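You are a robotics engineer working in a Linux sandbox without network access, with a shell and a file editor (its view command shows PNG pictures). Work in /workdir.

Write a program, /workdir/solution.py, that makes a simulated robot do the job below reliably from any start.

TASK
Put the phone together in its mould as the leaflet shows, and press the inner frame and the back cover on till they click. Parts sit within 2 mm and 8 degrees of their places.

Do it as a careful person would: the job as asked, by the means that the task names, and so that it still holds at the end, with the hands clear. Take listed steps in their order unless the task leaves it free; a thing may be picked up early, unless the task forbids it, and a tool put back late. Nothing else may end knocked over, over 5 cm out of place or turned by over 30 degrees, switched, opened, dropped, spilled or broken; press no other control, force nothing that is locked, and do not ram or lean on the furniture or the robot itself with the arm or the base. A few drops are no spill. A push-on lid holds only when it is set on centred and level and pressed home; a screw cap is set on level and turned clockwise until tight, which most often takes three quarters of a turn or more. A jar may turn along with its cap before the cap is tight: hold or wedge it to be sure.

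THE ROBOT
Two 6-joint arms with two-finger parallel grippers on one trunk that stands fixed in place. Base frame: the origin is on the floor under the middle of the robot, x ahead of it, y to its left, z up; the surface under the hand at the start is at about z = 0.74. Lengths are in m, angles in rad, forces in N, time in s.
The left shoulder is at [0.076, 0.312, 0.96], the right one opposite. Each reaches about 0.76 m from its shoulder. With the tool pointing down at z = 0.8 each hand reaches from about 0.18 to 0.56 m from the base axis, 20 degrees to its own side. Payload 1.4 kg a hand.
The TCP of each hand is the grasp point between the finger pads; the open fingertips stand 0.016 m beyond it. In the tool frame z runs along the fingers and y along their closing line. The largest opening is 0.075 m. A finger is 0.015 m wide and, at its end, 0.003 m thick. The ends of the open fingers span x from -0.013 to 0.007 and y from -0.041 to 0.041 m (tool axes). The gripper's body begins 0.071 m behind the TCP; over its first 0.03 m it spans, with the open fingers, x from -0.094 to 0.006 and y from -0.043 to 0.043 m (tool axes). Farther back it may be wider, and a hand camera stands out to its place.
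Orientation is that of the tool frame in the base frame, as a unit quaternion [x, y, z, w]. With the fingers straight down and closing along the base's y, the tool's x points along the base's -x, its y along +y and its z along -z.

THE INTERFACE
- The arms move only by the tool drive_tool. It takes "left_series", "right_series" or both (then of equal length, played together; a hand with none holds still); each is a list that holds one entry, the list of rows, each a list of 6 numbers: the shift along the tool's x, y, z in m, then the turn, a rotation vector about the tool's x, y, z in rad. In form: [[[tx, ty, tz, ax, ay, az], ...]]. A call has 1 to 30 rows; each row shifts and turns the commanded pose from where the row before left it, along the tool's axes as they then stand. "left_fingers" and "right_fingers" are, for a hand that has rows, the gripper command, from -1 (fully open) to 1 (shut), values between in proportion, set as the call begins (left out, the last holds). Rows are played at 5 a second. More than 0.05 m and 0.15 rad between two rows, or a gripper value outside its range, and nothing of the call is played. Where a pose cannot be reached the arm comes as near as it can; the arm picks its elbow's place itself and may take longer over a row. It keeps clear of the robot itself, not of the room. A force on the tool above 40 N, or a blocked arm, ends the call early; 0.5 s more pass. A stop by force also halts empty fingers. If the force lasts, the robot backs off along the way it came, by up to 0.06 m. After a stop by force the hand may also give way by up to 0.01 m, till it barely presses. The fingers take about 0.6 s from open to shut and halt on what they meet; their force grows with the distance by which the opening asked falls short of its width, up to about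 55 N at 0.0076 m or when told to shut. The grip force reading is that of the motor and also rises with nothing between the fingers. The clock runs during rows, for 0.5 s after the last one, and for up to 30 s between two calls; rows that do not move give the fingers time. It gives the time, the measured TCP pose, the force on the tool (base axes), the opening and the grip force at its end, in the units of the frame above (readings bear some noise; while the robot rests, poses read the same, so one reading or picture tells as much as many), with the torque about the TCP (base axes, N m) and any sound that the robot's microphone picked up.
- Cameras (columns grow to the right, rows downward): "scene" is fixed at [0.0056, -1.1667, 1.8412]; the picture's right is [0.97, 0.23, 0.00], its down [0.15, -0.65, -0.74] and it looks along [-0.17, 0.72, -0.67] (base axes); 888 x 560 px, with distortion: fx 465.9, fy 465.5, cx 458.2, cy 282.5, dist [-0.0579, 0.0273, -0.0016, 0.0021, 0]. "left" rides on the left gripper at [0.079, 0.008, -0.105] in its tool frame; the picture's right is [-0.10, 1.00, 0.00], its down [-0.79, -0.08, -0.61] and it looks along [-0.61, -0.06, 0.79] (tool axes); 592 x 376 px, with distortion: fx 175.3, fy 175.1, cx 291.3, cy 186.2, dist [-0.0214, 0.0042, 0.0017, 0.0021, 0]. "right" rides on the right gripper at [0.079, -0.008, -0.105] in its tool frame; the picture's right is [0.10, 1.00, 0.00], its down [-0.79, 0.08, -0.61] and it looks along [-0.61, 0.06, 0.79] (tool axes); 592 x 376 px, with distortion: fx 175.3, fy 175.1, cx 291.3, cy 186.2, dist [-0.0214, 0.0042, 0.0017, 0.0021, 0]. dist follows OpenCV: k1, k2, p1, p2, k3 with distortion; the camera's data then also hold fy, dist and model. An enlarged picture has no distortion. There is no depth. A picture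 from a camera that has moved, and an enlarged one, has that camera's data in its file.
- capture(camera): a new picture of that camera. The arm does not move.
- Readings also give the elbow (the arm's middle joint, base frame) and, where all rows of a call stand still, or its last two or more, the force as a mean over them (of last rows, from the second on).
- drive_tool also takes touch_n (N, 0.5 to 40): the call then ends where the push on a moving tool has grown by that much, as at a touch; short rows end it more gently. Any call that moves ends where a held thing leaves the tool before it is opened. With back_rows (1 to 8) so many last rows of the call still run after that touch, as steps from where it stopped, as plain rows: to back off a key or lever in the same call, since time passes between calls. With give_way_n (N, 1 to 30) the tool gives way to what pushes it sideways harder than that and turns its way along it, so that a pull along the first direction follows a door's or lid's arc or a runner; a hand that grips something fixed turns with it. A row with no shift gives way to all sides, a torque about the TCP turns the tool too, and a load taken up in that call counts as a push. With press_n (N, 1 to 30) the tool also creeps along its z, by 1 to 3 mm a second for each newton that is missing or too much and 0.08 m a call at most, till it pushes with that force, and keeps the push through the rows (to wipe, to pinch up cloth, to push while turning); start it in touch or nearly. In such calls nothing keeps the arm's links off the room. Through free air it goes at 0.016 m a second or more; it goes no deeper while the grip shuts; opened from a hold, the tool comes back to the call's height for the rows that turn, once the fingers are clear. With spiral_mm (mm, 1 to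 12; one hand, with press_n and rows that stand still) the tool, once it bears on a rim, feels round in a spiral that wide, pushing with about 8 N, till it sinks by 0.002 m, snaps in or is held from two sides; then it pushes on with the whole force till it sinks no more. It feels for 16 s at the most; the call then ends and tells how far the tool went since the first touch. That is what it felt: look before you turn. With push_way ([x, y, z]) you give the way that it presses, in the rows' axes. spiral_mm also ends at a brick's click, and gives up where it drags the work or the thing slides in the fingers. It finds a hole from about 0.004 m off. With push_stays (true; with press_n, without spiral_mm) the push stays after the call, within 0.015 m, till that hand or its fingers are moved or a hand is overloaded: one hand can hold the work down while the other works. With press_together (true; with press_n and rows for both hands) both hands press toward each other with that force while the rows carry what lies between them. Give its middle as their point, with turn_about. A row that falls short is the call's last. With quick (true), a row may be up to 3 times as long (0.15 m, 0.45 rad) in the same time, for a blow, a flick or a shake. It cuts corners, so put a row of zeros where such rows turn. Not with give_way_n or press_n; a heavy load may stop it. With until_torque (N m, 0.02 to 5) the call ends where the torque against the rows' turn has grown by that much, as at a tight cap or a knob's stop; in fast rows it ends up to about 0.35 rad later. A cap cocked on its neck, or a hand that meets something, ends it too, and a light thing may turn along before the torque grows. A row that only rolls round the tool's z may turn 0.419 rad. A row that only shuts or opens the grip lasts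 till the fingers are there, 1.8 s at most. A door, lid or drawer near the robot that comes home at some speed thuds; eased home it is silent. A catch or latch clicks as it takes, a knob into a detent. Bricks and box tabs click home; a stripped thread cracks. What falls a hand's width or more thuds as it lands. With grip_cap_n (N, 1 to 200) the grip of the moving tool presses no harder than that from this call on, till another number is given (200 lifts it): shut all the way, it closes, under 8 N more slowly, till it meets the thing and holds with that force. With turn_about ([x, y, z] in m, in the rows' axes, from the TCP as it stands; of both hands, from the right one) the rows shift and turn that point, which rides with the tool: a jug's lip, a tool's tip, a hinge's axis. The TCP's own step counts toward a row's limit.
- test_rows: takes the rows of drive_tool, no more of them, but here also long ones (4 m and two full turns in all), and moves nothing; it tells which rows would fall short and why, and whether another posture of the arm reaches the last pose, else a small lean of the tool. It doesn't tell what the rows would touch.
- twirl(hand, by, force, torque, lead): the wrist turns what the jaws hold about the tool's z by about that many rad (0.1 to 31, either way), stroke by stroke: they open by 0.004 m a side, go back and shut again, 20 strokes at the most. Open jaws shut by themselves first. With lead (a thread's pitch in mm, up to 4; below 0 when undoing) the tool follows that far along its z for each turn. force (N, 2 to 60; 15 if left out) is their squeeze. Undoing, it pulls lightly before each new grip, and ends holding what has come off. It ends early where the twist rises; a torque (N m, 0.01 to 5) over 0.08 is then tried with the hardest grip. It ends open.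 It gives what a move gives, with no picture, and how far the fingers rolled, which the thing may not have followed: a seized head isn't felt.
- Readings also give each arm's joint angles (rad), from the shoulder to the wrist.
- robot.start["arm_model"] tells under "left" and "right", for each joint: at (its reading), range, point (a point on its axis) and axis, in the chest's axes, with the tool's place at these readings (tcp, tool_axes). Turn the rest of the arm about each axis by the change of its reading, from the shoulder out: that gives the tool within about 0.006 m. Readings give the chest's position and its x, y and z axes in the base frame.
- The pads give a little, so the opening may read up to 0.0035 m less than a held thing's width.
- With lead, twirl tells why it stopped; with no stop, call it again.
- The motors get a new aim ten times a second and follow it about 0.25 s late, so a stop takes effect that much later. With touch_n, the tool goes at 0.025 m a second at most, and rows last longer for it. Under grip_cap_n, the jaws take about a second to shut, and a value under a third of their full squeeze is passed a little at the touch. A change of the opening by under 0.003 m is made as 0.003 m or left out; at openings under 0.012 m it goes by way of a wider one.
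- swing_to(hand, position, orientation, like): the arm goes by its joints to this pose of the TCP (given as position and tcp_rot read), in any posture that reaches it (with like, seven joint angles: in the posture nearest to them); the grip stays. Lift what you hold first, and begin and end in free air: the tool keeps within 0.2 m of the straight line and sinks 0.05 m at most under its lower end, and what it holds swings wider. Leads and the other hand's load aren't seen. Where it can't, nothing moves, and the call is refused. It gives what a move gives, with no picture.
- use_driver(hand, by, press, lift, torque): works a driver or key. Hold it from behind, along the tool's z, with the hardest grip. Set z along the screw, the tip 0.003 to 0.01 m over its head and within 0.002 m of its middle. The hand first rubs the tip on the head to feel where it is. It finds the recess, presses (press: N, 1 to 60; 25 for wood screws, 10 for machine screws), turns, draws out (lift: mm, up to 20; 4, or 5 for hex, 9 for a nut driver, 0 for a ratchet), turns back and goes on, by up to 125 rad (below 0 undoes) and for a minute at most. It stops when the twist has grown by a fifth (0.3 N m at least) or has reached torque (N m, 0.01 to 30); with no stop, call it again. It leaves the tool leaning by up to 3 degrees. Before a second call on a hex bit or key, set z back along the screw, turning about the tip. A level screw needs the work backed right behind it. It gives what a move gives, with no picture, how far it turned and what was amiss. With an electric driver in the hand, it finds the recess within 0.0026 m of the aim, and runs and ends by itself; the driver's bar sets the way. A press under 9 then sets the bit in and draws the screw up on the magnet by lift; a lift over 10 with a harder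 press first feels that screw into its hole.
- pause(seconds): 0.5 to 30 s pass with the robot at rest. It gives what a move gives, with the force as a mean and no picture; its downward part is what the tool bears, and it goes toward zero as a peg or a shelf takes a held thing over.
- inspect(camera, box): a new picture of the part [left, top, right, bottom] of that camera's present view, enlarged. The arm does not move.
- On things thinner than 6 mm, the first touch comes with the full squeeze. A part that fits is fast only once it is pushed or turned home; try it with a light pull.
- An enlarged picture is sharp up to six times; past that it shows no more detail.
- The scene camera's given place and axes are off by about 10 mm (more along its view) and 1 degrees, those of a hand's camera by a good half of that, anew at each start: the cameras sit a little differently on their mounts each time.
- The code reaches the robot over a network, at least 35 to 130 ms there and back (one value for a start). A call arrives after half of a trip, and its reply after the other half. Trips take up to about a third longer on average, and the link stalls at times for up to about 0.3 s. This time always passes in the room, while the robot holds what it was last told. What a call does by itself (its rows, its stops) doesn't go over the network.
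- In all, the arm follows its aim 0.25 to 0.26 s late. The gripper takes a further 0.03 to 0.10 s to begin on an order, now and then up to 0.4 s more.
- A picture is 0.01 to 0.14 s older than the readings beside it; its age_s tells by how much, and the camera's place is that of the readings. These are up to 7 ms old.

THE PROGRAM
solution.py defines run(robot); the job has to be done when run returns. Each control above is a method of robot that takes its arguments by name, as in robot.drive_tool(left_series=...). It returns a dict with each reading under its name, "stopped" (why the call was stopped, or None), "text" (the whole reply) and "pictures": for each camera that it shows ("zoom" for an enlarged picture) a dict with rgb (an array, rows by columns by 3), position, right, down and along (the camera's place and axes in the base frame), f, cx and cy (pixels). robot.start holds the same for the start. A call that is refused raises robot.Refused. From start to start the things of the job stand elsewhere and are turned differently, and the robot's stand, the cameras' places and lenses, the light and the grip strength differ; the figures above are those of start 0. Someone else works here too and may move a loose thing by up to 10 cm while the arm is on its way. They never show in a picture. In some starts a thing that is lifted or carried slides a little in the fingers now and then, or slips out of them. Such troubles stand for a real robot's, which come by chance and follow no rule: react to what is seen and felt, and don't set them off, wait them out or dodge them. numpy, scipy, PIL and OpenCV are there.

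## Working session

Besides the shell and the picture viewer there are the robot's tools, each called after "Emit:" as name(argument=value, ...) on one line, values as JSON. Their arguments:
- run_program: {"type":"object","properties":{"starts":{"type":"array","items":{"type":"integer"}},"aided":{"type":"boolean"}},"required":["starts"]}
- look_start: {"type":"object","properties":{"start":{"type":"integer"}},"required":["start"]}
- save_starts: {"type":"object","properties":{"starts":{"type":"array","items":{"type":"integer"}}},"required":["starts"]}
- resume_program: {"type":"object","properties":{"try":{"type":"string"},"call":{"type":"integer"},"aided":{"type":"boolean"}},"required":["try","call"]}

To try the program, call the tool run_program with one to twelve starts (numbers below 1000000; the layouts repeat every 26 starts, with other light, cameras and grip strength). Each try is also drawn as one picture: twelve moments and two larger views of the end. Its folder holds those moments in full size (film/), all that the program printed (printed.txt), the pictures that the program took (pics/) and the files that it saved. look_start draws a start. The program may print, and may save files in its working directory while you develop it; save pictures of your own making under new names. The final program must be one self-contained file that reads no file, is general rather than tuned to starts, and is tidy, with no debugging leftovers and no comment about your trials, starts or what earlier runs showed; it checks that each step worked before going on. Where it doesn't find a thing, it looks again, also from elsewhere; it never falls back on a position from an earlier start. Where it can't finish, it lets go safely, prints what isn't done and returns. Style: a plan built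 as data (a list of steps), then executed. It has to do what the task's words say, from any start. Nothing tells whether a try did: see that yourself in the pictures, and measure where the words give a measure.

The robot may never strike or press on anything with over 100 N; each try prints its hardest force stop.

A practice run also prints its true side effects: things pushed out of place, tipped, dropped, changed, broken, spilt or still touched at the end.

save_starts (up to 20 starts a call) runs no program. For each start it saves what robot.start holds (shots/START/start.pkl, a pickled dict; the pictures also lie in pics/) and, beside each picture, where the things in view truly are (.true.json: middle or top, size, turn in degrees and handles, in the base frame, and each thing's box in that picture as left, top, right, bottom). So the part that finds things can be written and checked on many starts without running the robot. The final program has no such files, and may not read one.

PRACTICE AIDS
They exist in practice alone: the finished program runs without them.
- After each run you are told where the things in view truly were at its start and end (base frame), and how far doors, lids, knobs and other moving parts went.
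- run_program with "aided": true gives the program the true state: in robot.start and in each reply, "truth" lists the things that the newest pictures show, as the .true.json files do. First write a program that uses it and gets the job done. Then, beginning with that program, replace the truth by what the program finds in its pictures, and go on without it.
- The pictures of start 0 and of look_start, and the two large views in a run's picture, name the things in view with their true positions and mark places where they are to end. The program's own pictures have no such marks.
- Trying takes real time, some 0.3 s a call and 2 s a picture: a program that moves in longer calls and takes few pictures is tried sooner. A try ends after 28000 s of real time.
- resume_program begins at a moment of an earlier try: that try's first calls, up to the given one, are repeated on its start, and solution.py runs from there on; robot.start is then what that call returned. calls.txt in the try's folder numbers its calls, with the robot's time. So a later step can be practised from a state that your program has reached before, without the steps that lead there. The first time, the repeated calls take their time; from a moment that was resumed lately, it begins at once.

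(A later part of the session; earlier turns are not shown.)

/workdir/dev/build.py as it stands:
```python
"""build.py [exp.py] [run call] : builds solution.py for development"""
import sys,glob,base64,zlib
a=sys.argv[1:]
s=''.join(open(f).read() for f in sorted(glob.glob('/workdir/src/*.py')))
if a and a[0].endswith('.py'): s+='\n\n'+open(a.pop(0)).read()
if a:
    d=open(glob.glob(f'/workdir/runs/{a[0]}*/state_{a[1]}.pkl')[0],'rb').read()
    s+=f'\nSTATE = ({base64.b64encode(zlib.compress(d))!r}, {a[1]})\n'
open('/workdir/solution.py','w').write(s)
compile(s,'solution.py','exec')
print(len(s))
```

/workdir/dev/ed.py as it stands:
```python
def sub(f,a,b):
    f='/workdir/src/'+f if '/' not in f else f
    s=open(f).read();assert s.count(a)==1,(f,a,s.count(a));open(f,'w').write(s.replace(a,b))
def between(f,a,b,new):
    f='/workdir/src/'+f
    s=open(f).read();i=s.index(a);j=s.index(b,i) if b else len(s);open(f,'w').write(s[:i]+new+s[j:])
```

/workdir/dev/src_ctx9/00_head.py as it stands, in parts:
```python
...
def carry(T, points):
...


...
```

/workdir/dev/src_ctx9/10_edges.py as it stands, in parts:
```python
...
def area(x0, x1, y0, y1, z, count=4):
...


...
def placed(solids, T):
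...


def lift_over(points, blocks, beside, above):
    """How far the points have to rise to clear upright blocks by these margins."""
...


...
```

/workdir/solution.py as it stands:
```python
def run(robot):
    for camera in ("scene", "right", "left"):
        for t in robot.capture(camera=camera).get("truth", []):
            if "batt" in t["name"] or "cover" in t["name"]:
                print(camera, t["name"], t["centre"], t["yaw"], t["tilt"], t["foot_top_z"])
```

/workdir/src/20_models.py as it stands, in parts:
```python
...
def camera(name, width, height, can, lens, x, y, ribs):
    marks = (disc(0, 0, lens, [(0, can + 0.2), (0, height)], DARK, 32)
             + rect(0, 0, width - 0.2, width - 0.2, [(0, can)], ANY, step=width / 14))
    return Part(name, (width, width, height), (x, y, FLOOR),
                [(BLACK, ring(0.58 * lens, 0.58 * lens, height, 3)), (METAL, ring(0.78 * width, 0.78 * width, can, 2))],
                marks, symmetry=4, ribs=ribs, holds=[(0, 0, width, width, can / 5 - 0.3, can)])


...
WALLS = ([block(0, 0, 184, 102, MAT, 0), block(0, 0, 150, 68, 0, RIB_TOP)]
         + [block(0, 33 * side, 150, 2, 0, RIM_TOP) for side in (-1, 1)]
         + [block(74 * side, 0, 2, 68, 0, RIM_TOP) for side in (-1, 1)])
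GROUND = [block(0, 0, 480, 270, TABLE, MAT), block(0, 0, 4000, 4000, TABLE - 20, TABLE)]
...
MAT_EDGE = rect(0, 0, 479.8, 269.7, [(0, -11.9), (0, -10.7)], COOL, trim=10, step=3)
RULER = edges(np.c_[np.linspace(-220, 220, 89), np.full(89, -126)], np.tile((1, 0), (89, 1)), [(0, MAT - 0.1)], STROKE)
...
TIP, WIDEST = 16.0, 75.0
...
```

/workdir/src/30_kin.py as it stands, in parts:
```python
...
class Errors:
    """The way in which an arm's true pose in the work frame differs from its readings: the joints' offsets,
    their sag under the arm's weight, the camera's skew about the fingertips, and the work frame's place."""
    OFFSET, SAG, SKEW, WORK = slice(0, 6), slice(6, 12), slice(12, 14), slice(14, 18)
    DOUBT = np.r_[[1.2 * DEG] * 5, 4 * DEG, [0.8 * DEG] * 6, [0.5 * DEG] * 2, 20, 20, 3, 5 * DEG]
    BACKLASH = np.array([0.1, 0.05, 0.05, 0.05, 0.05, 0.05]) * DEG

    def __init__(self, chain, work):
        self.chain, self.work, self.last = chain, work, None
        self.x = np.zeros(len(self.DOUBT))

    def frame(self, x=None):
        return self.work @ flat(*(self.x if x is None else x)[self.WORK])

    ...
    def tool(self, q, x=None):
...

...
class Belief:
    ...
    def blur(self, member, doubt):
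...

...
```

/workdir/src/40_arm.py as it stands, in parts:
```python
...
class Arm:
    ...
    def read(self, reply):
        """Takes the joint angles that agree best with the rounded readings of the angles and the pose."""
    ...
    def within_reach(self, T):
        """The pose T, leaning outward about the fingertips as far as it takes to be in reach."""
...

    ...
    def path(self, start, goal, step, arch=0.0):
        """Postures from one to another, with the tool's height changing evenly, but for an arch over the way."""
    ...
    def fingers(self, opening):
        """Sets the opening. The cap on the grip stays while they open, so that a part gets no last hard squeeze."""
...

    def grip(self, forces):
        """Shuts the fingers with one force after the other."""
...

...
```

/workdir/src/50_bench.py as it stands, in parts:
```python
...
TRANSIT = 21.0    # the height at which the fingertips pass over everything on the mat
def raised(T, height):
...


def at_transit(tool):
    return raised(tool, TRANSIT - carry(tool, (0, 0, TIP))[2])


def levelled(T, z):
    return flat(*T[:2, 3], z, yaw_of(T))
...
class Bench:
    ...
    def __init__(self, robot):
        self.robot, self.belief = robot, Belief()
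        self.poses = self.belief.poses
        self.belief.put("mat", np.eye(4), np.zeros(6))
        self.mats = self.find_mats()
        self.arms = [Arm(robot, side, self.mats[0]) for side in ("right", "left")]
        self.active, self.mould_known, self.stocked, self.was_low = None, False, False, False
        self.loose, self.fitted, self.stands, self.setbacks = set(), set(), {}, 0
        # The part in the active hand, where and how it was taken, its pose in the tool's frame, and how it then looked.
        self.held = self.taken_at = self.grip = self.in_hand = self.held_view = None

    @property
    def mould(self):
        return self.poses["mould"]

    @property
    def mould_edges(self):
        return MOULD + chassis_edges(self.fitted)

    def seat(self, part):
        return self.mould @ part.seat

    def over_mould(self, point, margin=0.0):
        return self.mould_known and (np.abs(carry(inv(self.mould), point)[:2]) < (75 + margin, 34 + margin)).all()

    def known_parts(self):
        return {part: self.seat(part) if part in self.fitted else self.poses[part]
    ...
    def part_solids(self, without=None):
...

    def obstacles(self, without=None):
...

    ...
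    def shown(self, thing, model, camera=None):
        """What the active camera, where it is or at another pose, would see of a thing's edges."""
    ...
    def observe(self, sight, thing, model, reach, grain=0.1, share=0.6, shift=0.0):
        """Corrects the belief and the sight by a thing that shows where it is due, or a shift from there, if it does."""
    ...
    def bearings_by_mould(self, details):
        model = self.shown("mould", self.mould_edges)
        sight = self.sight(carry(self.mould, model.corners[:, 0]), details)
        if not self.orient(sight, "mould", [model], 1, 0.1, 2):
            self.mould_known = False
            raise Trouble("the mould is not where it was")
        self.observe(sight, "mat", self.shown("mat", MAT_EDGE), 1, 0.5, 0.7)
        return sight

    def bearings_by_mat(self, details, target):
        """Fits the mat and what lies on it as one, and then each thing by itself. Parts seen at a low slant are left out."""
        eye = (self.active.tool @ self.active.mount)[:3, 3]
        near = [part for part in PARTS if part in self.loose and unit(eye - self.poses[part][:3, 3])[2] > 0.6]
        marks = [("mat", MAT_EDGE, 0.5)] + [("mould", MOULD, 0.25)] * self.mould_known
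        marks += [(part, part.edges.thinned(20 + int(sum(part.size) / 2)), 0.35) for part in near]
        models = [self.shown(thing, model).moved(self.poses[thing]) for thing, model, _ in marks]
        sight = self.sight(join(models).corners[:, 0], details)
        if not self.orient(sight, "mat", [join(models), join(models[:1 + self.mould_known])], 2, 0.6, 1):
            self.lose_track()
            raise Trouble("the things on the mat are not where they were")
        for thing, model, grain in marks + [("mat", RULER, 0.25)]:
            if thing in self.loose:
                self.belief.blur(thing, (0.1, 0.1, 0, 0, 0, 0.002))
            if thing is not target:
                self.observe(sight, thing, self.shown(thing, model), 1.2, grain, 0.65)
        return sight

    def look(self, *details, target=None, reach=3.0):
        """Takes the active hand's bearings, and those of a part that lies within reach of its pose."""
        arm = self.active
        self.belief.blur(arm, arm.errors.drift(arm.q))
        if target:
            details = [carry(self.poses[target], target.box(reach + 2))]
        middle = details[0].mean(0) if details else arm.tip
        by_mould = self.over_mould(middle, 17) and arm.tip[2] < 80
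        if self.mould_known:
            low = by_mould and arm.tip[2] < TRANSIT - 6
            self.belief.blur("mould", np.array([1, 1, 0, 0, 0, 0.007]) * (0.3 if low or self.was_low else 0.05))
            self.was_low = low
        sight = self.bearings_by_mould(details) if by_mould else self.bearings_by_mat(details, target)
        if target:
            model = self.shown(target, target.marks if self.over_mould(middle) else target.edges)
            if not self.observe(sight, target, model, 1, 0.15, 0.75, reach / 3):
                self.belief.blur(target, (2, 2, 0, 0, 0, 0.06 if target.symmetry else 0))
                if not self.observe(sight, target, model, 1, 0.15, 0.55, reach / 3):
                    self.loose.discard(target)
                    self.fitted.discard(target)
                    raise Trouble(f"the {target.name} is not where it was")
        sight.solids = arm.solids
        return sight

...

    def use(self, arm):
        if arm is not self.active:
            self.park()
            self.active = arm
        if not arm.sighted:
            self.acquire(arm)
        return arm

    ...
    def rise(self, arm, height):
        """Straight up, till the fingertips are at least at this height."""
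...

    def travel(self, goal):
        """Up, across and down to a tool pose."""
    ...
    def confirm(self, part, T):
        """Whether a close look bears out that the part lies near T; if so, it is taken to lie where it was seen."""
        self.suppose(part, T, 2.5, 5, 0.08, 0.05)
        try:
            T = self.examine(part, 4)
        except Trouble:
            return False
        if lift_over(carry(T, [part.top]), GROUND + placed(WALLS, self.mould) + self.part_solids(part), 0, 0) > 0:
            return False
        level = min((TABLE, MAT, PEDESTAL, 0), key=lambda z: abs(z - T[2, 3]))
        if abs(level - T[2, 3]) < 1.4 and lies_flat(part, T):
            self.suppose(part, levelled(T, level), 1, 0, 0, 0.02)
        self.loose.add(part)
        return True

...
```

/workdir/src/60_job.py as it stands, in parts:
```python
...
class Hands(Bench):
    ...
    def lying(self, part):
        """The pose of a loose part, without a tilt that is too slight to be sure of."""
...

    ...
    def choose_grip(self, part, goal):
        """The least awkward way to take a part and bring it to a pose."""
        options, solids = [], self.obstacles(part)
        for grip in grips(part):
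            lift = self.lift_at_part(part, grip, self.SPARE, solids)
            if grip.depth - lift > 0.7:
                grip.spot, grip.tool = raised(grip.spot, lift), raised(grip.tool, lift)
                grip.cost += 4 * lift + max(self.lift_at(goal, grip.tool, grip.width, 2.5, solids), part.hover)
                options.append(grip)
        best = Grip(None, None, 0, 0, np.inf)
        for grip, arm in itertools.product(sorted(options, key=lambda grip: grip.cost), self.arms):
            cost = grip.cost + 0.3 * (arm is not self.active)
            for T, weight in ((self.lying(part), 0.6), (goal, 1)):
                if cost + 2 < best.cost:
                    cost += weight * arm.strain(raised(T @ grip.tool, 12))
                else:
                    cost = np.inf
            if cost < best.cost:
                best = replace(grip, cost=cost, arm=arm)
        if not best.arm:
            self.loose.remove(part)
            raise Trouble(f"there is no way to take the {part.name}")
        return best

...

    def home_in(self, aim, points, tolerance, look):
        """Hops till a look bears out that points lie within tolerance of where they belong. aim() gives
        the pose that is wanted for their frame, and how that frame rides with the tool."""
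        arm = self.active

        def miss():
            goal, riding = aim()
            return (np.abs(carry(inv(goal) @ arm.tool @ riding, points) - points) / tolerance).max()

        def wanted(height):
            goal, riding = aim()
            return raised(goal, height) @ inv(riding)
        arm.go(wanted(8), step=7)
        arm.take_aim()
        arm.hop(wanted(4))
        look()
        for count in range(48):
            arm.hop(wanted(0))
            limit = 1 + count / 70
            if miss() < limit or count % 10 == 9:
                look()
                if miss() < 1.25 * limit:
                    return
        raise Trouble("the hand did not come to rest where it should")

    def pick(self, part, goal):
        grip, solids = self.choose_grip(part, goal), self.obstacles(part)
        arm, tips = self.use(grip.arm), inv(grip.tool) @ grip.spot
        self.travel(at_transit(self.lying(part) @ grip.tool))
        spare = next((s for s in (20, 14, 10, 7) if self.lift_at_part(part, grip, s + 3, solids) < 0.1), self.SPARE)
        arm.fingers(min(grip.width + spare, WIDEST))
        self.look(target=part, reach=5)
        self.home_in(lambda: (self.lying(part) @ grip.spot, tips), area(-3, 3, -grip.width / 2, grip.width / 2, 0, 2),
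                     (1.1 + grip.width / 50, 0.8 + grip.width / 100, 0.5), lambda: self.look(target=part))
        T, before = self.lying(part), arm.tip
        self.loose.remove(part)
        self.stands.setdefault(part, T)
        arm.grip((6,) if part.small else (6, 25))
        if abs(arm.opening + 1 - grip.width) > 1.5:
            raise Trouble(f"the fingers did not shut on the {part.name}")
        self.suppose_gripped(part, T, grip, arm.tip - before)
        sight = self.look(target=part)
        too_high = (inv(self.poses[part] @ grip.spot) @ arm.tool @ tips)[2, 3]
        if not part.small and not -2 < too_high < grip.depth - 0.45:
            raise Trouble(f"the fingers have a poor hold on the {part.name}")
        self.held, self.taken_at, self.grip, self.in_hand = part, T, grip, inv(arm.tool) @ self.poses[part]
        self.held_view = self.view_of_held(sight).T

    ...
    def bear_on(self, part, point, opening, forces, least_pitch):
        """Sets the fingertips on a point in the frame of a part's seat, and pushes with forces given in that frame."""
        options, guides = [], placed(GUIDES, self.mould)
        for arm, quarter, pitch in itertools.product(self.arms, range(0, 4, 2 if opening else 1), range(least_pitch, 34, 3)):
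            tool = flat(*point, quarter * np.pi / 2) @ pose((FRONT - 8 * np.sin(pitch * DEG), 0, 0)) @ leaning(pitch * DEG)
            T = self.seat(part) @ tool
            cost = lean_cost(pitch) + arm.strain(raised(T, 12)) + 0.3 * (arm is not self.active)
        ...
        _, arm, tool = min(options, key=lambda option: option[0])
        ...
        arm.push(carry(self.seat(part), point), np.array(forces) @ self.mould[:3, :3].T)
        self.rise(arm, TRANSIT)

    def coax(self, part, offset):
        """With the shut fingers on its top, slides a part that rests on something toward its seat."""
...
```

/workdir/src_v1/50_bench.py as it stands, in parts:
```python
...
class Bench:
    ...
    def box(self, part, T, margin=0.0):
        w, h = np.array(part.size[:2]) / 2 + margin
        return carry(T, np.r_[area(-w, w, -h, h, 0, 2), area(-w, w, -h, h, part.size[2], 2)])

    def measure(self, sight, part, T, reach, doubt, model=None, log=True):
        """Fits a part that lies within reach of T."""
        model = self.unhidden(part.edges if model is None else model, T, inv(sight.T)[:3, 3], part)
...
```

```bash
cd /workdir; cp -r src src_049; cat > /tmp/e1.py <<'EOF'
import sys; sys.path.insert(0,'/workdir/dev')
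from ed import *
# B
sub('50_bench.py','''        self.active, self.mould_known, self.stocked, self.was_low = None, False, False, False
''','''        self.active, self.mould_known, self.stocked = None, False, False
''')
sub('50_bench.py','''        self.observe(sight, "mat", self.shown("mat", MAT_EDGE), 1, 0.5, 0.7)
        return sight
''','''        return sight

    def reconcile(self, sight, thing, model, grain):
        """Observes the mat or the mould as if the one had been shifted on the other. The doubt stays only if that fits."""
        kept = self.belief.P.copy()
        self.belief.blur(*((self.active, Errors.SHIFTED) if thing == "mat" else (thing, (2, 2, 0, 0, 0, 0.015))))
        if not self.observe(sight, thing, model, 1.2, grain, 0.78, 1):
            self.belief.P = kept
''')
sub('50_bench.py','''        for thing, model, grain in marks + [("mat", RULER, 0.25)]:
            if thing in self.loose:
                self.belief.blur(thing, (0.1, 0.1, 0, 0, 0, 0.002))
            if thing is not target:
                self.observe(sight, thing, self.shown(thing, model), 1.2, grain, 0.65)
        return sight
''','''        for thing, model, grain in marks:
            if thing in self.loose:
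                self.belief.blur(thing, (0.1, 0.1, 0, 0, 0, 0.002))
            model = self.shown(thing, model)
            if thing is not target and not self.observe(sight, thing, model, 1.2, grain, 0.65) and thing not in self.loose:
                self.reconcile(sight, thing, model, grain)
        self.observe(sight, "mat", self.shown("mat", RULER), 1.2, 0.25, 0.65)
        return sight
''')
sub('50_bench.py','''        by_mould = self.over_mould(middle, 17) and arm.tip[2] < 80
        if self.mould_known:
            low = by_mould and arm.tip[2] < TRANSIT - 6
            self.belief.blur("mould", np.array([1, 1, 0, 0, 0, 0.007]) * (0.3 if low or self.was_low else 0.05))
            self.was_low = low
''','''        by_mould = self.over_mould(middle, 17) and arm.tip[2] < 80
        if self.mould_known:
            self.belief.blur("mould", (0.06, 0.06, 0, 0, 0, 0.0005))
''')
sub('30_kin.py','''    BACKLASH =''','''    SHIFTED = np.r_[np.zeros(14), 1.5, 1.5, 0, 0.1 * DEG]
    BACKLASH =''')
sub('50_bench.py','''        if lift_over(carry(T, [part.top]), GROUND + placed(WALLS, self.mould) + self.part_solids(part), 0, 0) > 0:
            return False
''','''        w, h = np.array(part.size[:2]) / 2
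        sunk = lift_over(carry(T, [part.top]), GROUND + placed(WALLS, self.mould) + self.part_solids(part), 0, 0) > 0
        if sunk or lift_over(carry(T, area(-w, w, -h, h, 0, 9)), self.obstacles(part), 1, 2.5) <= 0:
            return False
''')
# C
sub('50_bench.py','''def at_transit(tool):
    return raised(tool, TRANSIT - carry(tool, (0, 0, TIP))[2])


''','')
sub('50_bench.py','''    def use(self, arm):''','''    @property
    def transit(self):
        return TRANSIT + 5 * bool(self.held)

    def at_transit(self, tool):
        return raised(tool, self.transit - carry(tool, (0, 0, TIP))[2])

    def use(self, arm):''')
sub('50_bench.py','''            self.rise(arm, TRANSIT)
            arm.go(arm.within_reach(raised(goal, max(TRANSIT - tip[2], 0))), arch=0.2)
            if tip[2] >= TRANSIT - 3:''','''            self.rise(arm, self.transit)
            arm.go(arm.within_reach(raised(goal, max(self.transit - tip[2], 0))), arch=0.2)
            if tip[2] >= self.transit - 3:''')
s=open('/workdir/src/60_job.py').read().replace('self.travel(at_transit(','self.travel(self.at_transit(');open('/workdir/src/60_job.py','w').write(s)
# A
sub('60_job.py','''    def home_in(self, aim, points, tolerance, look):
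        """Hops till a look bears out that points lie within tolerance of where they belong. aim() gives
        the pose that is wanted for their frame, and how that frame rides with the tool."""
        arm = self.active
''','''    def home_in(self, aim, points, tolerance, look, openings=()):
        """Hops till a look bears out that points lie within tolerance of where they belong. aim() gives the pose that
        is wanted for their frame, and how that frame rides with the tool. Of two openings, the wide one is for
        the hops and the narrow one for the end; it is set here because moving the fingers may jolt the arm."""
        arm = self.active
''')
sub('60_job.py','''                if miss() < 1.25 * limit:
                    return
''','''                if miss() < 1.25 * limit:
                    for opening in reversed(openings):
                        pass
''') if False else None
sub('60_job.py','''                if miss() < 1.25 * limit:
                    return
''','''                if miss() > 1.25 * limit:
                    continue
                if openings:
                    arm.fingers(min(openings))
                if miss() < 1.5 * limit:
                    return
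                arm.fingers(max(openings))
''')
sub('60_job.py','''        arm.fingers(min(grip.width + spare, WIDEST))
        self.look(target=part, reach=5)
        self.home_in(lambda: (self.lying(part) @ grip.spot, tips), area(-3, 3, -grip.width / 2, grip.width / 2, 0, 2),
                     (1.1 + grip.width / 50, 0.8 + grip.width / 100, 0.5), lambda: self.look(target=part))
''','''        openings = np.minimum(grip.width + np.array([spare, self.SPARE if part.small else spare]), WIDEST).tolist()
        arm.fingers(max(openings))
        self.look(target=part, reach=5)
        self.home_in(lambda: (self.lying(part) @ grip.spot, tips), area(-3, 3, -grip.width / 2, grip.width / 2, 0, 2),
                     (1.1 + grip.width / 50, 0.8 + grip.width / 100, 0.5), lambda: self.look(target=part), openings)
''')
sub('20_models.py','can / 5 - 0.3','can / 2 - 1.5')
sub('60_job.py','''((self.lying(part), 0.6), (goal, 1))''','''((self.lying(part), 0.9 if part.small else 0.6), (goal, 1))''')
EOF
python3 /tmp/e1.py; grep -h "CLOSED" runs/049*/log.txt | awk '{print}' | cut -c1-120 | head -100 | awk 'BEGIN{FS="kick"} {print $0}' | sort -t'f' -k2 | head -90
```

```text
  CLOSED at [-0.38 0.03 0.03 0.09 0.14 0.07] opening 8.60 of 10 kick [ 0.4  0.  -0.4]
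  CLOSED at [0.63 0.53 0.35 0.16 -0.04 0.28] opening 9.00 of 10 kick [ 0.4 -0.1  0.4]
  CLOSED at [-0.51 0.24 -0.00 0.11 0.08 0.06] opening 8.70 of 10 kick [ 0.7  0.4 -0. ]
  CLOSED at [-0.48 -0.40 0.22 -0.06 0.25 -0.15] opening 8.50 of 10 kick [-0.2 -0.1 -0.1]
  CLOSED at [0.12 -0.34 0.11 0.08 0.01 0.04] opening 9.00 of 10 kick [-0.3  0.2  0.2]
  CLOSED at [-0.75 0.09 -0.11 -0.03 0.19 -0.12] opening 8.50 of 10 kick [-0.3 -0.8 -1.5]
  CLOSED at [0.30 -0.82 0.14 0.00 -0.09 0.09] opening 8.60 of 10 kick [-1.2  0.8 -0.3]
  CLOSED at [-0.37 -0.18 0.11 -0.17 0.07 0.21] opening 10.50 of 11 kick [ 0.   0.1 -0.1]
  CLOSED at [0.24 -0.75 0.22 0.26 -0.06 -0.31] opening 10.60 of 11 kick [ 0.2  0.1 -0.1]
  CLOSED at [-0.31 -0.66 0.07 -0.00 -0.02 0.29] opening 10.60 of 11 kick [ 0.3 -0.   0. ]
  CLOSED at [0.36 -0.16 0.42 -0.05 0.01 -0.07] opening 10.40 of 11 kick [ 0.3 -0.2  0.3]
  CLOSED at [1.19 0.09 -0.04 0.00 0.02 -0.01] opening 10.60 of 11 kick [ 0.4 -0.4  0.5]
  CLOSED at [-0.23 -0.14 -0.01 0.03 0.15 0.01] opening 10.50 of 11 kick [-0.1  0.9  0. ]
  CLOSED at [-0.07 -0.31 0.26 0.01 -0.01 0.12] opening 10.60 of 11 kick [-0.6  1.6  0.7]
  CLOSED at [-0.43 0.67 -0.41 0.02 0.17 0.02] opening 10.60 of 11 kick [-0.8  0.5  0.2]
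  CLOSED at [-0.47 0.10 -0.56 0.14 0.22 0.03] opening 14.60 of 15 kick [ 0.1 -0.1  0. ]
  CLOSED at [-0.86 -0.08 -0.20 -0.01 -0.01 0.46] opening 14.50 of 15 kick [ 0.2  0.  -0.1]
  CLOSED at [0.42 0.97 -0.52 0.08 -0.20 -0.08] opening 14.60 of 15 kick [ 0.6 -0.5  0.2]
  CLOSED at [0.17 -0.24 -0.01 -0.01 0.04 0.05] opening 14.60 of 15 kick [-0.1  0.4 -0.2]
  CLOSED at [1.15 -0.07 0.14 0.19 0.06 -0.11] opening 14.50 of 15 kick [-0.1 -0.  -0.1]
  CLOSED at [0.21 0.67 -0.33 0.18 0.00 0.08] opening 14.50 of 15 kick [-0.1 -0.3 -0.5]
  CLOSED at [-0.15 0.09 -0.14 0.07 0.20 -0.08] opening 14.60 of 15 kick [-0.2  0.5 -0.3]
  CLOSED at [0.45 -1.09 0.14 -0.08 -0.13 -0.00] opening 14.40 of 15 kick [-0.2 -0.   0.1]
  CLOSED at [-0.02 0.22 0.08 -0.02 -0.04 0.07] opening 14.40 of 15 kick [-0.3  0.5  0.5]
  CLOSED at [-0.50 0.12 -0.44 -0.02 0.04 -0.18] opening 14.40 of 15 kick [-0.4 -0.3 -0.2]
  CLOSED at [-0.43 -0.27 -0.32 0.09 0.00 0.05] opening 14.50 of 15 kick [-0.6  0.  -0.2]
  CLOSED at [0.60 -0.31 0.13 -0.19 -0.13 -0.10] opening 14.50 of 15 kick [-0.6  0.7  0. ]
  CLOSED at [0.43 0.81 -0.11 0.02 0.08 0.08] opening 14.50 of 15 kick [-0.6  0.8 -0.1]
  CLOSED at [-0.37 -0.13 0.01 0.03 0.15 -0.07] opening 14.50 of 15 kick [-1.  -0.5 -0.3]
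  CLOSED at [0.39 0.57 -0.35 -0.14 0.12 -0.08] opening 14.60 of 15 kick [-1.4  0.4 -0.6]
  CLOSED at [-0.83 0.84 -0.32 0.04 0.09 0.08] opening 14.50 of 15 kick [0.5 0.  0.3]
  CLOSED at [0.18 0.16 -0.20 0.13 -0.07 0.18] opening 14.50 of 15 kick [0.9 0.6 0. ]
  CLOSED at [-0.54 -0.41 -0.25 -0.07 0.21 -0.57] opening 18.10 of 19 kick [ 0.2  0.2 -0.1]
  CLOSED at [-0.20 0.37 -0.01 0.10 -0.02 0.09] opening 18.00 of 19 kick [ 0.3 -0.3 -0.1]
  CLOSED at [0.60 -0.07 0.33 -0.07 0.07 -0.20] opening 17.90 of 19 kick [-0.2 -0.  -1.3]
  CLOSED at [-0.50 -0.43 -0.09 0.01 0.14 -0.09] opening 18.00 of 19 kick [-0.3  0.4 -0. ]
  CLOSED at [0.22 -0.14 -0.09 -0.09 -0.00 0.03] opening 18.00 of 19 kick [-0.4  0.2 -0.1]
  CLOSED at [-0.79 -0.55 -0.33 -0.05 0.23 -0.06] opening 18.00 of 19 kick [-0.6  0.1 -0.1]
  CLOSED at [-0.13 -0.53 0.03 -0.06 -0.03 -0.03] opening 17.90 of 19 kick [0.2 0.3 0. ]
  CLOSED at [0.14 -0.59 0.36 0.08 -0.02 0.10] opening 23.10 of 24 kick [ 0.2 -0.   0. ]
  CLOSED at [0.03 0.27 0.08 0.15 0.01 -0.06] opening 23.00 of 24 kick [ 0.2 -0.1 -0.1]
  CLOSED at [-0.35 -0.09 -0.15 0.01 -0.05 -0.19] opening 23.10 of 24 kick [-0.  0. -0.]
  CLOSED at [-0.61 0.58 -0.26 0.06 0.04 -0.17] opening 23.10 of 24 kick [-0.3  0.3  0.2]
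  CLOSED at [-0.83 -0.37 0.52 -0.15 -0.13 -0.03] opening 23.20 of 24 kick [0.2 0.2 0. ]
  CLOSED at [-0.47 0.50 0.33 -0.04 0.29 0.12] opening 23.00 of 24 kick [0.2 0.9 0.2]
  CLOSED at [-0.58 0.27 -0.09 0.06 0.03 -0.17] opening 22.80 of 24 kick [0.4 0.2 0. ]
  CLOSED at [-0.14 -0.54 -0.27 -0.04 0.07 0.11] opening 26.90 of 28 kick [-0.5 -0.5 -0.2]
  CLOSED at [-0.68 -0.12 0.03 0.01 -0.04 -0.03] opening 29.10 of 30 kick [ 0.1 -0.   0. ]
  CLOSED at [-0.78 0.20 0.10 -0.21 0.16 0.02] opening 29.00 of 30 kick [ 0.1 -0.1 -0.1]
  CLOSED at [-0.70 -0.52 0.10 -0.12 -0.07 -0.17] opening 29.00 of 30 kick [ 0.3  0.2 -0.2]
  CLOSED at [0.45 -0.35 -0.26 -0.15 -0.06 0.01] opening 28.80 of 30 kick [ 0.3 -0.2  0.3]
  CLOSED at [0.52 0.03 0.13 -0.08 -0.20 -0.14] opening 29.10 of 30 kick [ 0.5  0.2 -0. ]
  CLOSED at [0.47 -0.14 0.09 -0.09 -0.03 0.11] opening 29.00 of 30 kick [ 1.1 -0.5  0.6]
  CLOSED at [0.50 -0.53 0.01 0.07 -0.01 -0.17] opening 28.90 of 30 kick [-0.9 -0.3 -0.2]
  CLOSED at [-0.24 0.64 -0.03 0.22 0.14 0.02] opening 29.10 of 30 kick [-0.9 -2.  -3.2]
  CLOSED at [0.33 0.26 0.25 -0.04 -0.20 -0.11] opening 34.90 of 36 kick [ 0.6  0.4 -0. ]
  CLOSED at [-0.23 0.04 0.05 -0.13 -0.03 -0.20] opening 34.90 of 36 kick [-0.2  0.2  0.2]
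  CLOSED at [-0.23 0.54 -0.09 -0.16 -0.06 -0.07] opening 34.80 of 36 kick [-0.4  0.2  0.3]
  CLOSED at [-0.03 -0.93 0.18 0.02 -0.00 -0.27] opening 34.90 of 36 kick [-0.5  0.2 -0.1]
  CLOSED at [-1.08 -0.38 -0.33 -0.19 0.20 -0.07] opening 38.00 of 39 kick [ 0.6  0.1 -0.4]
  CLOSED at [0.92 -0.09 0.24 -0.08 -0.07 -0.05] opening 44.40 of 45.40 kick [ 0.3 -0.1 -0.1]
  CLOSED at [0.23 1.08 0.05 0.08 -0.11 -0.14] opening 44.30 of 45.40 kick [-0.2  0.3  1.1]
  CLOSED at [-0.53 -0.19 -0.22 -0.03 0.24 0.25] opening 55.20 of 56 kick [ 0.2  0.1 -0.1]
  CLOSED at [0.13 0.36 -0.08 -0.00 -0.20 -0.09] opening 55.00 of 56 kick [-0.5  1.1  1.3]
  CLOSED at [-0.49 -1.22 -0.32 -0.28 0.09 -0.02] opening 67.00 of 68 kick [ 0.   0.7 -0.1]
  CLOSED at [-0.55 0.46 0.01 0.14 0.01 -0.25] opening 67.00 of 68 kick [ 0.4 -0.3 -0.6]
  CLOSED at [-0.72 0.50 -0.46 0.09 0.06 -0.05] opening 67.00 of 68 kick [-0.1  0.1  0. ]
  CLOSED at [-0.78 -0.48 0.04 0.05 0.02 0.02] opening 67.00 of 68 kick [-0.1 -0.2  0.1]
  CLOSED at [-0.40 0.76 -0.45 0.07 0.11 -0.27] opening 67.20 of 68 kick [-0.2  1.4  1.1]
  CLOSED at [-0.29 0.84 -0.37 0.11 -0.02 -0.12] opening 67.20 of 68 kick [0.3 1.6 1.9]
  CLOSED at [1.17 0.05 -0.27 -0.15 -0.07 -0.41] opening 67.00 of 68 kick [0.5 0.1 0.4]
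  CLOSED at [-0.35 -0.01 -0.06 0.01 0.11 -0.13] opening 67.00 of 68 kick [0.7 2.1 2.2]
  CLOSED at [-0.16 -0.63 0.60 -0.10 0.00 -0.21] opening 68.80 of 70 kick [ 0.  -0.1 -0. ]
  CLOSED at [0.04 -1.60 0.44 0.08 -0.00 0.00] opening 68.90 of 70 kick [ 0.3 -0.2 -0.3]
  CLOSED at [0.21 0.32 0.40 -0.11 -0.24 -0.20] opening 68.90 of 70 kick [ 0.4  0.2 -0.4]
  CLOSED at [0.18 0.04 0.31 0.02 -0.13 0.08] opening 68.90 of 70 kick [ 1.5 -0.6  0.4]
  CLOSED at [0.20 0.06 0.27 -0.13 0.04 0.08] opening 68.90 of 70 kick [1.  1.  1.3]
  CLOSED at [-0.96 0.06 -0.03 0.11 0.21 0.23] opening 6.70 of 8 kick [ 0.5 -0.  -0.5]
  CLOSED at [-0.41 -0.89 0.38 0.00 0.19 -1.35] opening 7.00 of 8 kick [ 0.6  0.3 -1.6]
  CLOSED at [-0.36 0.38 0.20 0.23 -0.16 -0.14] opening 0.00 of 8 kick [ 1.6 -0.6  0.9]
  CLOSED at [-0.27 -0.25 0.38 -0.19 -0.05 0.04] opening 6.80 of 8 kick [-0.1  0.3 -0.1]
  CLOSED at [-0.87 -0.84 -0.18 -0.24 0.28 -0.20] opening 6.90 of 8 kick [-0.1  1.  -0. ]
  CLOSED at [0.57 -0.39 -0.04 -0.17 0.00 -0.27] opening 6.80 of 8 kick [-0.3 -0.1 -0. ]
  CLOSED at [-0.52 0.20 -0.54 0.09 0.04 -0.14] opening 6.90 of 8 kick [-0.3 -0.1 -0.1]
  CLOSED at [0.77 0.06 0.24 0.02 -0.18 0.16] opening 1.10 of 8 kick [-0.4  0.1 -0. ]
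  CLOSED at [0.04 0.30 0.48 -0.08 0.03 0.11] opening 0.60 of 8 kick [-0.6  0.6 -0.6]
  CLOSED at [0.45 -0.75 0.33 -0.19 0.02 0.26] opening 0.00 of 8 kick [0.2 0.1 0.1]
  CLOSED at [1.42 0.57 -0.22 -0.03 -0.14 -0.42] opening 0.00 of 8 kick [0.2 0.1 0.2]
  CLOSED at [0.01 0.27 -0.18 0.04 0.04 -0.21] opening 6.70 of 8 kick [0.4 0.3 0.1]
  CLOSED at [-0.32 -0.17 -0.11 0.14 0.07 0.18] opening 0.30 of 8 kick [0.7 0.8 1.9]
```

```bash
cd /workdir; python3 dev/build.py; python3 -m pyflakes solution.py 2>/dev/null | head
```

```text
97702
```

Emit:
run_program(starts=[227,228,222,224,226,220,231,216,232,225])

```text
start 227: the program ran to its end; ended at 1026 s after 641 calls; force stops 0; side effects: none; picture: runs/065_start227/film.png
truly, at the start (base frame, m): green logic board middle [0.438, -0.015, 0.752], turned -87.0 degrees; yellow charging board middle [0.438, 0.275, 0.752], turned -94.0 degrees; large rear camera middle [0.498, -0.005, 0.753], turned -84.0 degrees; small rear camera middle [0.498, -0.065, 0.753], turned -92.0 degrees; earpiece middle [0.413, -0.07, 0.752], turned -94.0 degrees; loudspeaker middle [0.438, 0.335, 0.752], turned -84.0 degrees; slim battery middle [0.601, 0.135, 0.752], turned -87.0 degrees; dark blue inner frame middle [0.598, 0.283, 0.752], turned -90.0 degrees; orange back cover middle [0.598, -0.013, 0.752], turned -90.0 degrees; stripped phone chassis middle [0.493, 0.135, 0.755], turned -90.0 degrees; aluminium phone mould middle [0.493, 0.135, 0.753], turned -90.0 degrees; blue parts mat middle [0.513, 0.135, 0.745], turned -90.0 degrees
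truly, at the end (base frame, m): green logic board middle [0.482, 0.09, 0.757], turned -90.0 degrees; yellow charging board middle [0.51, 0.194, 0.758], turned -90.0 degrees; large rear camera middle [0.514, 0.071, 0.758], turned -90.0 degrees; small rear camera middle [0.514, 0.09, 0.758], turned -90.0 degrees; earpiece middle [0.472, 0.067, 0.757], turned -90.0 degrees; loudspeaker middle [0.472, 0.194, 0.758], turned -90.0 degrees; slim battery middle [0.493, 0.143, 0.758], turned -90.0 degrees; dark blue inner frame middle [0.493, 0.135, 0.759], turned -90.0 degrees; orange back cover middle [0.598, -0.013, 0.752], turned -90.0 degrees; stripped phone chassis middle [0.493, 0.135, 0.755], turned -90.0 degrees
Trouble: the small camera is not where it was
Trouble: there is no way to take the back cover
Trouble: there is no way to take the back cover
Trouble: there is no way to take the back cover
Trouble: there is no way to take the back cover
Trouble: there is no way to take the back cover
Trouble: there is no way to take the back cover
Trouble: there is no way to take the back cover
Trouble: there is no way to take the back cover
Trouble: there is no way to take the back cover
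Not done: lay the back cover on; press the back cover on; take the hands away

start 228: the program ran to its end; ended at 1156 s after 730 calls; force stops 0; side effects: none; picture: runs/065_start228/film.png
truly, at the start (base frame, m): green logic board middle [0.438, -0.115, 0.752], turned -87.0 degrees; yellow charging board middle [0.438, 0.175, 0.752], turned -94.0 degrees; large rear camera middle [0.498, -0.105, 0.753], turned -84.0 degrees; small rear camera middle [0.498, -0.165, 0.753], turned -92.0 degrees; earpiece middle [0.413, -0.17, 0.752], turned -94.0 degrees; loudspeaker middle [0.438, 0.235, 0.752], turned -84.0 degrees; slim battery middle [0.601, 0.035, 0.752], turned -87.0 degrees; dark blue inner frame middle [0.598, 0.183, 0.752], turned -90.0 degrees; orange back cover middle [0.598, -0.113, 0.752], turned -90.0 degrees; stripped phone chassis middle [0.493, 0.035, 0.755], turned -90.0 degrees; aluminium phone mould middle [0.493, 0.035, 0.753], turned -90.0 degrees; blue parts mat middle [0.513, 0.035, 0.745], turned -90.0 degrees
truly, at the end (base frame, m): green logic board middle [0.481, -0.01, 0.757], turned -90.0 degrees; yellow charging board middle [0.509, 0.094, 0.758], turned -91.0 degrees; large rear camera middle [0.513, -0.029, 0.758], turned -90.0 degrees; small rear camera middle [0.513, -0.01, 0.758], turned -90.0 degrees; earpiece middle [0.471, -0.032, 0.757], turned -90.0 degrees; loudspeaker middle [0.471, 0.094, 0.758], turned -91.0 degrees; slim battery middle [0.492, 0.043, 0.758], turned -90.0 degrees; dark blue inner frame middle [0.492, 0.035, 0.759], turned -90.0 degrees; orange back cover middle [0.492, 0.035, 0.763], turned -91.0 degrees
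Trouble: the fingers have a poor hold on the inner frame
The phone is put together.

start 222: the program ran to its end; ended at 1055 s after 627 calls; force stops 0; side effects: none; picture: runs/065_start222/film.png
truly, at the start (base frame, m): green logic board middle [0.438, -0.165, 0.752], turned -87.0 degrees; yellow charging board middle [0.438, 0.125, 0.752], turned -94.0 degrees; large rear camera middle [0.498, -0.155, 0.753], turned -84.0 degrees; small rear camera middle [0.498, -0.215, 0.753], turned -92.0 degrees; tiny selfie camera middle [0.453, -0.22, 0.752], turned -87.0 degrees; earpiece middle [0.413, -0.22, 0.752], turned -94.0 degrees; loudspeaker middle [0.438, 0.185, 0.752], turned -84.0 degrees; slim battery middle [0.601, -0.015, 0.752], turned -87.0 degrees; dark blue inner frame middle [0.598, 0.133, 0.752], turned -90.0 degrees; orange back cover middle [0.598, -0.163, 0.752], turned -90.0 degrees; stripped phone chassis middle [0.493, -0.015, 0.755], turned -90.0 degrees; aluminium phone mould middle [0.493, -0.015, 0.753], turned -90.0 degrees; blue parts mat middle [0.513, -0.015, 0.745], turned -90.0 degrees
truly, at the end (base frame, m): green logic board middle [0.482, -0.061, 0.757], turned -90.0 degrees; yellow charging board middle [0.51, 0.043, 0.758], turned -90.0 degrees; large rear camera middle [0.514, -0.079, 0.758], turned -90.0 degrees; small rear camera middle [0.514, -0.061, 0.758], turned -89.0 degrees; tiny selfie camera middle [0.49, -0.083, 0.758], turned -90.0 degrees; loudspeaker middle [0.472, 0.043, 0.758], turned -90.0 degrees; slim battery middle [0.493, -0.008, 0.758], turned -90.0 degrees; dark blue inner frame middle [0.493, -0.016, 0.759], turned -90.0 degrees; orange back cover middle [0.493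, -0.016, 0.763], turned -90.0 degrees
The phone is put together.

start 224: the program ran to its end; ended at 1187 s after 749 calls; force stops 0; side effects: none; picture: runs/065_start224/film.png
truly, at the start (base frame, m): green logic board middle [0.438, -0.165, 0.752], turned -87.0 degrees; yellow charging board middle [0.438, 0.125, 0.752], turned -94.0 degrees; large rear camera middle [0.498, -0.155, 0.753], turned -84.0 degrees; small rear camera middle [0.498, -0.215, 0.753], turned -92.0 degrees; earpiece middle [0.413, -0.22, 0.752], turned -94.0 degrees; loudspeaker middle [0.438, 0.185, 0.752], turned -84.0 degrees; slim battery middle [0.601, -0.015, 0.752], turned -87.0 degrees; dark blue inner frame middle [0.598, 0.133, 0.752], turned -90.0 degrees; orange back cover middle [0.598, -0.163, 0.752], turned -90.0 degrees; stripped phone chassis middle [0.493, -0.015, 0.755], turned -90.0 degrees; aluminium phone mould middle [0.493, -0.015, 0.753], turned -90.0 degrees; blue parts mat middle [0.513, -0.015, 0.745], turned -90.0 degrees
truly, at the end (base frame, m): green logic board middle [0.482, -0.06, 0.757], turned -90.0 degrees; yellow charging board middle [0.509, 0.044, 0.758], turned -90.0 degrees; large rear camera middle [0.514, -0.079, 0.758], turned -90.0 degrees; earpiece middle [0.472, -0.083, 0.757], turned -90.0 degrees; loudspeaker middle [0.472, 0.044, 0.758], turned -90.0 degrees; slim battery middle [0.493, -0.007, 0.758], turned -90.0 degrees; dark blue inner frame middle [0.493, -0.015, 0.759], turned -90.0 degrees; orange back cover middle [0.493, -0.015, 0.763], turned -90.0 degrees
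Trouble: the battery was not found
Trouble: the fingers have a poor hold on the battery
The phone is put together.

start 226: the program ran to its end; ended at 1279 s after 796 calls; force stops 0; side effects: none; picture: runs/065_start226/film.png
truly, at the start (base frame, m): green logic board middle [0.438, -0.015, 0.752], turned -87.0 degrees; yellow charging board middle [0.438, 0.275, 0.752], turned -94.0 degrees; large rear camera middle [0.498, -0.005, 0.753], turned -84.0 degrees; small rear camera middle [0.498, -0.065, 0.753], turned -92.0 degrees; earpiece middle [0.413, -0.07, 0.752], turned -94.0 degrees; loudspeaker middle [0.438, 0.335, 0.752], turned -84.0 degrees; slim battery middle [0.601, 0.135, 0.752], turned -87.0 degrees; dark blue inner frame middle [0.598, 0.283, 0.752], turned -90.0 degrees; orange back cover middle [0.598, -0.013, 0.752], turned -90.0 degrees; stripped phone chassis middle [0.493, 0.135, 0.755], turned -90.0 degrees; aluminium phone mould middle [0.493, 0.135, 0.753], turned -90.0 degrees; blue parts mat middle [0.513, 0.135, 0.745], turned -90.0 degrees
truly, at the end (base frame, m): green logic board middle [0.482, 0.09, 0.757], turned -90.0 degrees; yellow charging board middle [0.509, 0.194, 0.758], turned -90.0 degrees; large rear camera middle [0.514, 0.071, 0.758], turned -90.0 degrees; small rear camera middle [0.514, 0.09, 0.758], turned -90.0 degrees; earpiece middle [0.472, 0.067, 0.757], turned -90.0 degrees; loudspeaker middle [0.471, 0.194, 0.758], turned -90.0 degrees; slim battery middle [0.493, 0.143, 0.758], turned -90.0 degrees; dark blue inner frame middle [0.493, 0.135, 0.759], turned -90.0 degrees; orange back cover middle [0.493, 0.135, 0.763], turned -90.0 degrees; stripped phone chassis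 middle [0.493, 0.135, 0.755], turned -90.0 degrees; aluminium phone mould middle [0.493, 0.135, 0.753], turned -90.0 degrees
Trouble: the fingers did not shut on the selfie camera
Trouble: the fingers have a poor hold on the inner frame
The phone is put together.

start 220: the program ran to its end; ended at 1018 s after 696 calls; force stops 0; side effects: none; picture: runs/065_start220/film.png
truly, at the start (base frame, m): green logic board middle [0.497, 0.193, 0.752], turned -42.0 degrees; yellow charging board middle [0.292, 0.398, 0.752], turned -49.0 degrees; large rear camera middle [0.532, 0.243, 0.753], turned -39.0 degrees; earpiece middle [0.518, 0.136, 0.752], turned -49.0 degrees; loudspeaker middle [0.25, 0.441, 0.752], turned -39.0 degrees; vibration motor middle [0.334, 0.441, 0.752], turned -47.0 degrees; slim battery middle [0.506, 0.414, 0.752], turned -42.0 degrees; dark blue inner frame middle [0.4, 0.517, 0.752], turned -45.0 degrees; orange back cover middle [0.609, 0.308, 0.752], turned -45.0 degrees; stripped phone chassis middle [0.43, 0.338, 0.755], turned -45.0 degrees; aluminium phone mould middle [0.43, 0.338, 0.753], turned -45.0 degrees; blue parts mat middle [0.444, 0.352, 0.745], turned -45.0 degrees; phone leaflet middle [0.705, 0.52, 0.873], turned -61.0 degrees
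truly, at the end (base frame, m): green logic board middle [0.454, 0.298, 0.757], turned -45.0 degrees; yellow charging board middle [0.4, 0.391, 0.758], turned -45.0 degrees; earpiece middle [0.463, 0.275, 0.757], turned -45.0 degrees; loudspeaker middle [0.373, 0.364, 0.758], turned -45.0 degrees; vibration motor middle [0.385, 0.376, 0.757], turned -51.0 degrees; slim battery middle [0.424, 0.343, 0.758], turned -45.0 degrees; dark blue inner frame middle [0.43, 0.337, 0.759], turned -45.0 degrees; orange back cover middle [0.43, 0.337, 0.763], turned -45.0 degrees; stripped phone chassis middle [0.43, 0.337, 0.755], turned -45.0 degrees; aluminium phone mould middle [0.43, 0.338, 0.753], turned -45.0 degrees; blue parts mat middle [0.444, 0.352, 0.745], turned -45.0 degrees
Trouble: the back cover does not lie in its place
The phone is put together.

start 231: the program ran to its end; ended at 842 s after 578 calls; force stops 0; side effects: none; picture: runs/065_start231/film.png
truly, at the start (base frame, m): green logic board middle [0.497, 0.193, 0.752], turned -42.0 degrees; yellow charging board middle [0.292, 0.398, 0.752], turned -49.0 degrees; loudspeaker middle [0.25, 0.441, 0.752], turned -39.0 degrees; vibration motor middle [0.334, 0.441, 0.752], turned -47.0 degrees; slim battery middle [0.506, 0.414, 0.752], turned -42.0 degrees; dark blue inner frame middle [0.4, 0.517, 0.752], turned -45.0 degrees; orange back cover middle [0.609, 0.308, 0.752], turned -45.0 degrees; stripped phone chassis middle [0.43, 0.338, 0.755], turned -45.0 degrees; aluminium phone mould middle [0.43, 0.338, 0.753], turned -45.0 degrees; blue parts mat middle [0.444, 0.352, 0.745], turned -45.0 degrees
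truly, at the end (base frame, m): yellow charging board middle [0.4, 0.392, 0.758], turned -45.0 degrees; loudspeaker middle [0.373, 0.365, 0.758], turned -45.0 degrees; vibration motor middle [0.385, 0.377, 0.757], turned -48.0 degrees; slim battery middle [0.425, 0.344, 0.758], turned -45.0 degrees; dark blue inner frame middle [0.43, 0.338, 0.759], turned -45.0 degrees; orange back cover middle [0.43, 0.338, 0.763], turned -45.0 degrees; stripped phone chassis middle [0.43, 0.338, 0.755], turned -45.0 degrees; aluminium phone mould middle [0.43, 0.338, 0.753], turned -45.0 degrees; blue parts mat middle [0.444, 0.352, 0.745], turned -45.0 degrees
The phone is put together.

start 216: the program ran to its end; ended at 902 s after 592 calls; force stops 0; side effects: none; picture: runs/065_start216/film.png
truly, at the start (base frame, m): green logic board middle [0.338, -0.165, 0.752], turned -87.0 degrees; yellow charging board middle [0.338, 0.125, 0.752], turned -94.0 degrees; large rear camera middle [0.398, -0.155, 0.753], turned -84.0 degrees; small rear camera middle [0.398, -0.215, 0.753], turned -92.0 degrees; tiny selfie camera middle [0.353, -0.22, 0.752], turned -87.0 degrees; earpiece middle [0.313, -0.22, 0.752], turned -94.0 degrees; loudspeaker middle [0.338, 0.185, 0.752], turned -84.0 degrees; vibration motor middle [0.398, 0.125, 0.752], turned -92.0 degrees; slim battery middle [0.501, -0.015, 0.752], turned -87.0 degrees; dark blue inner frame middle [0.498, 0.133, 0.752], turned -90.0 degrees; orange back cover middle [0.498, -0.163, 0.752], turned -90.0 degrees; stripped phone chassis middle [0.393, -0.015, 0.755], turned -90.0 degrees; aluminium phone mould middle [0.393, -0.015, 0.753], turned -90.0 degrees; blue parts mat middle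 [0.413, -0.015, 0.745], turned -90.0 degrees; phone leaflet middle [0.687, 0.072, 0.873], turned -90.0 degrees
truly, at the end (base frame, m): green logic board middle [0.382, -0.059, 0.757], turned -90.0 degrees; yellow charging board middle [0.41, 0.045, 0.758], turned -90.0 degrees; large rear camera middle [0.414, -0.078, 0.758], turned -90.0 degrees; small rear camera middle [0.414, -0.059, 0.758], turned -90.0 degrees; earpiece middle [0.372, -0.082, 0.757], turned -90.0 degrees; loudspeaker middle [0.372, 0.045, 0.758], turned -90.0 degrees; slim battery middle [0.393, -0.006, 0.758], turned -90.0 degrees; dark blue inner frame middle [0.393, -0.015, 0.759], turned -90.0 degrees; orange back cover middle [0.393, -0.015, 0.763], turned -90.0 degrees; red phone middle [0.601, -0.66, 0.807], turned -90.0 degrees
The phone is put together.

start 232: the program ran to its end; ended at 1044 s after 646 calls; force stops 0; side effects: none; picture: runs/065_start232/film.png
truly, at the start (base frame, m): green logic board middle [0.388, -0.215, 0.752], turned -87.0 degrees; yellow charging board middle [0.388, 0.075, 0.752], turned -94.0 degrees; large rear camera middle [0.448, -0.205, 0.753], turned -84.0 degrees; small rear camera middle [0.448, -0.265, 0.753], turned -92.0 degrees; tiny selfie camera middle [0.403, -0.27, 0.752], turned -87.0 degrees; earpiece middle [0.363, -0.27, 0.752], turned -94.0 degrees; loudspeaker middle [0.388, 0.135, 0.752], turned -84.0 degrees; vibration motor middle [0.448, 0.075, 0.752], turned -92.0 degrees; slim battery middle [0.551, -0.065, 0.752], turned -87.0 degrees; dark blue inner frame middle [0.548, 0.083, 0.752], turned -90.0 degrees; orange back cover middle [0.548, -0.213, 0.752], turned -90.0 degrees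; stripped phone chassis middle [0.443, -0.065, 0.755], turned -90.0 degrees; aluminium phone mould middle [0.443, -0.065, 0.753], turned -90.0 degrees; blue parts mat middle [0.463, -0.065, 0.745], turned -90.0 degrees
truly, at the end (base frame, m): green logic board middle [0.432, -0.109, 0.757], turned -90.0 degrees; yellow charging board middle [0.46, -0.005, 0.758], turned -90.0 degrees; large rear camera middle [0.464, -0.127, 0.758], turned -90.0 degrees; small rear camera middle [0.464, -0.109, 0.758], turned -90.0 degrees; earpiece middle [0.422, -0.131, 0.757], turned -90.0 degrees; loudspeaker middle [0.422, -0.005, 0.758], turned -90.0 degrees; slim battery middle [0.443, -0.056, 0.758], turned -90.0 degrees; dark blue inner frame middle [0.443, -0.064, 0.759], turned -90.0 degrees; orange back cover middle [0.443, -0.064, 0.763], turned -90.0 degrees
Trouble: the mould is not where it was
The phone is put together.

start 225: the program ran to its end; ended at 1023 s after 652 calls; force stops 0; side effects: none; picture: runs/065_start225/film.png
truly, at the start (base frame, m): green logic board middle [0.388, -0.165, 0.752], turned -87.0 degrees; yellow charging board middle [0.388, 0.125, 0.752], turned -94.0 degrees; large rear camera middle [0.448, -0.155, 0.753], turned -84.0 degrees; small rear camera middle [0.448, -0.215, 0.753], turned -92.0 degrees; earpiece middle [0.363, -0.22, 0.752], turned -94.0 degrees; loudspeaker middle [0.388, 0.185, 0.752], turned -84.0 degrees; slim battery middle [0.551, -0.015, 0.752], turned -87.0 degrees; dark blue inner frame middle [0.548, 0.133, 0.752], turned -90.0 degrees; orange back cover middle [0.548, -0.163, 0.752], turned -90.0 degrees; stripped phone chassis middle [0.443, -0.015, 0.755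], turned -90.0 degrees; aluminium phone mould middle [0.443, -0.015, 0.753], turned -90.0 degrees; blue parts mat middle [0.463, -0.015, 0.745], turned -90.0 degrees
truly, at the end (base frame, m): green logic board middle [0.432, -0.06, 0.757], turned -90.0 degrees; yellow charging board middle [0.46, 0.044, 0.758], turned -90.0 degrees; large rear camera middle [0.464, -0.078, 0.758], turned -90.0 degrees; small rear camera middle [0.464, -0.06, 0.758], turned -90.0 degrees; earpiece middle [0.422, -0.082, 0.757], turned -90.0 degrees; loudspeaker middle [0.422, 0.044, 0.758], turned -90.0 degrees; slim battery middle [0.443, -0.007, 0.758], turned -90.0 degrees; dark blue inner frame middle [0.443, -0.015, 0.759], turned -90.0 degrees; orange back cover middle [0.443, -0.015, 0.763], turned -90.0 degrees
Trouble: the fingers have a poor hold on the inner frame
The phone is put together.
```

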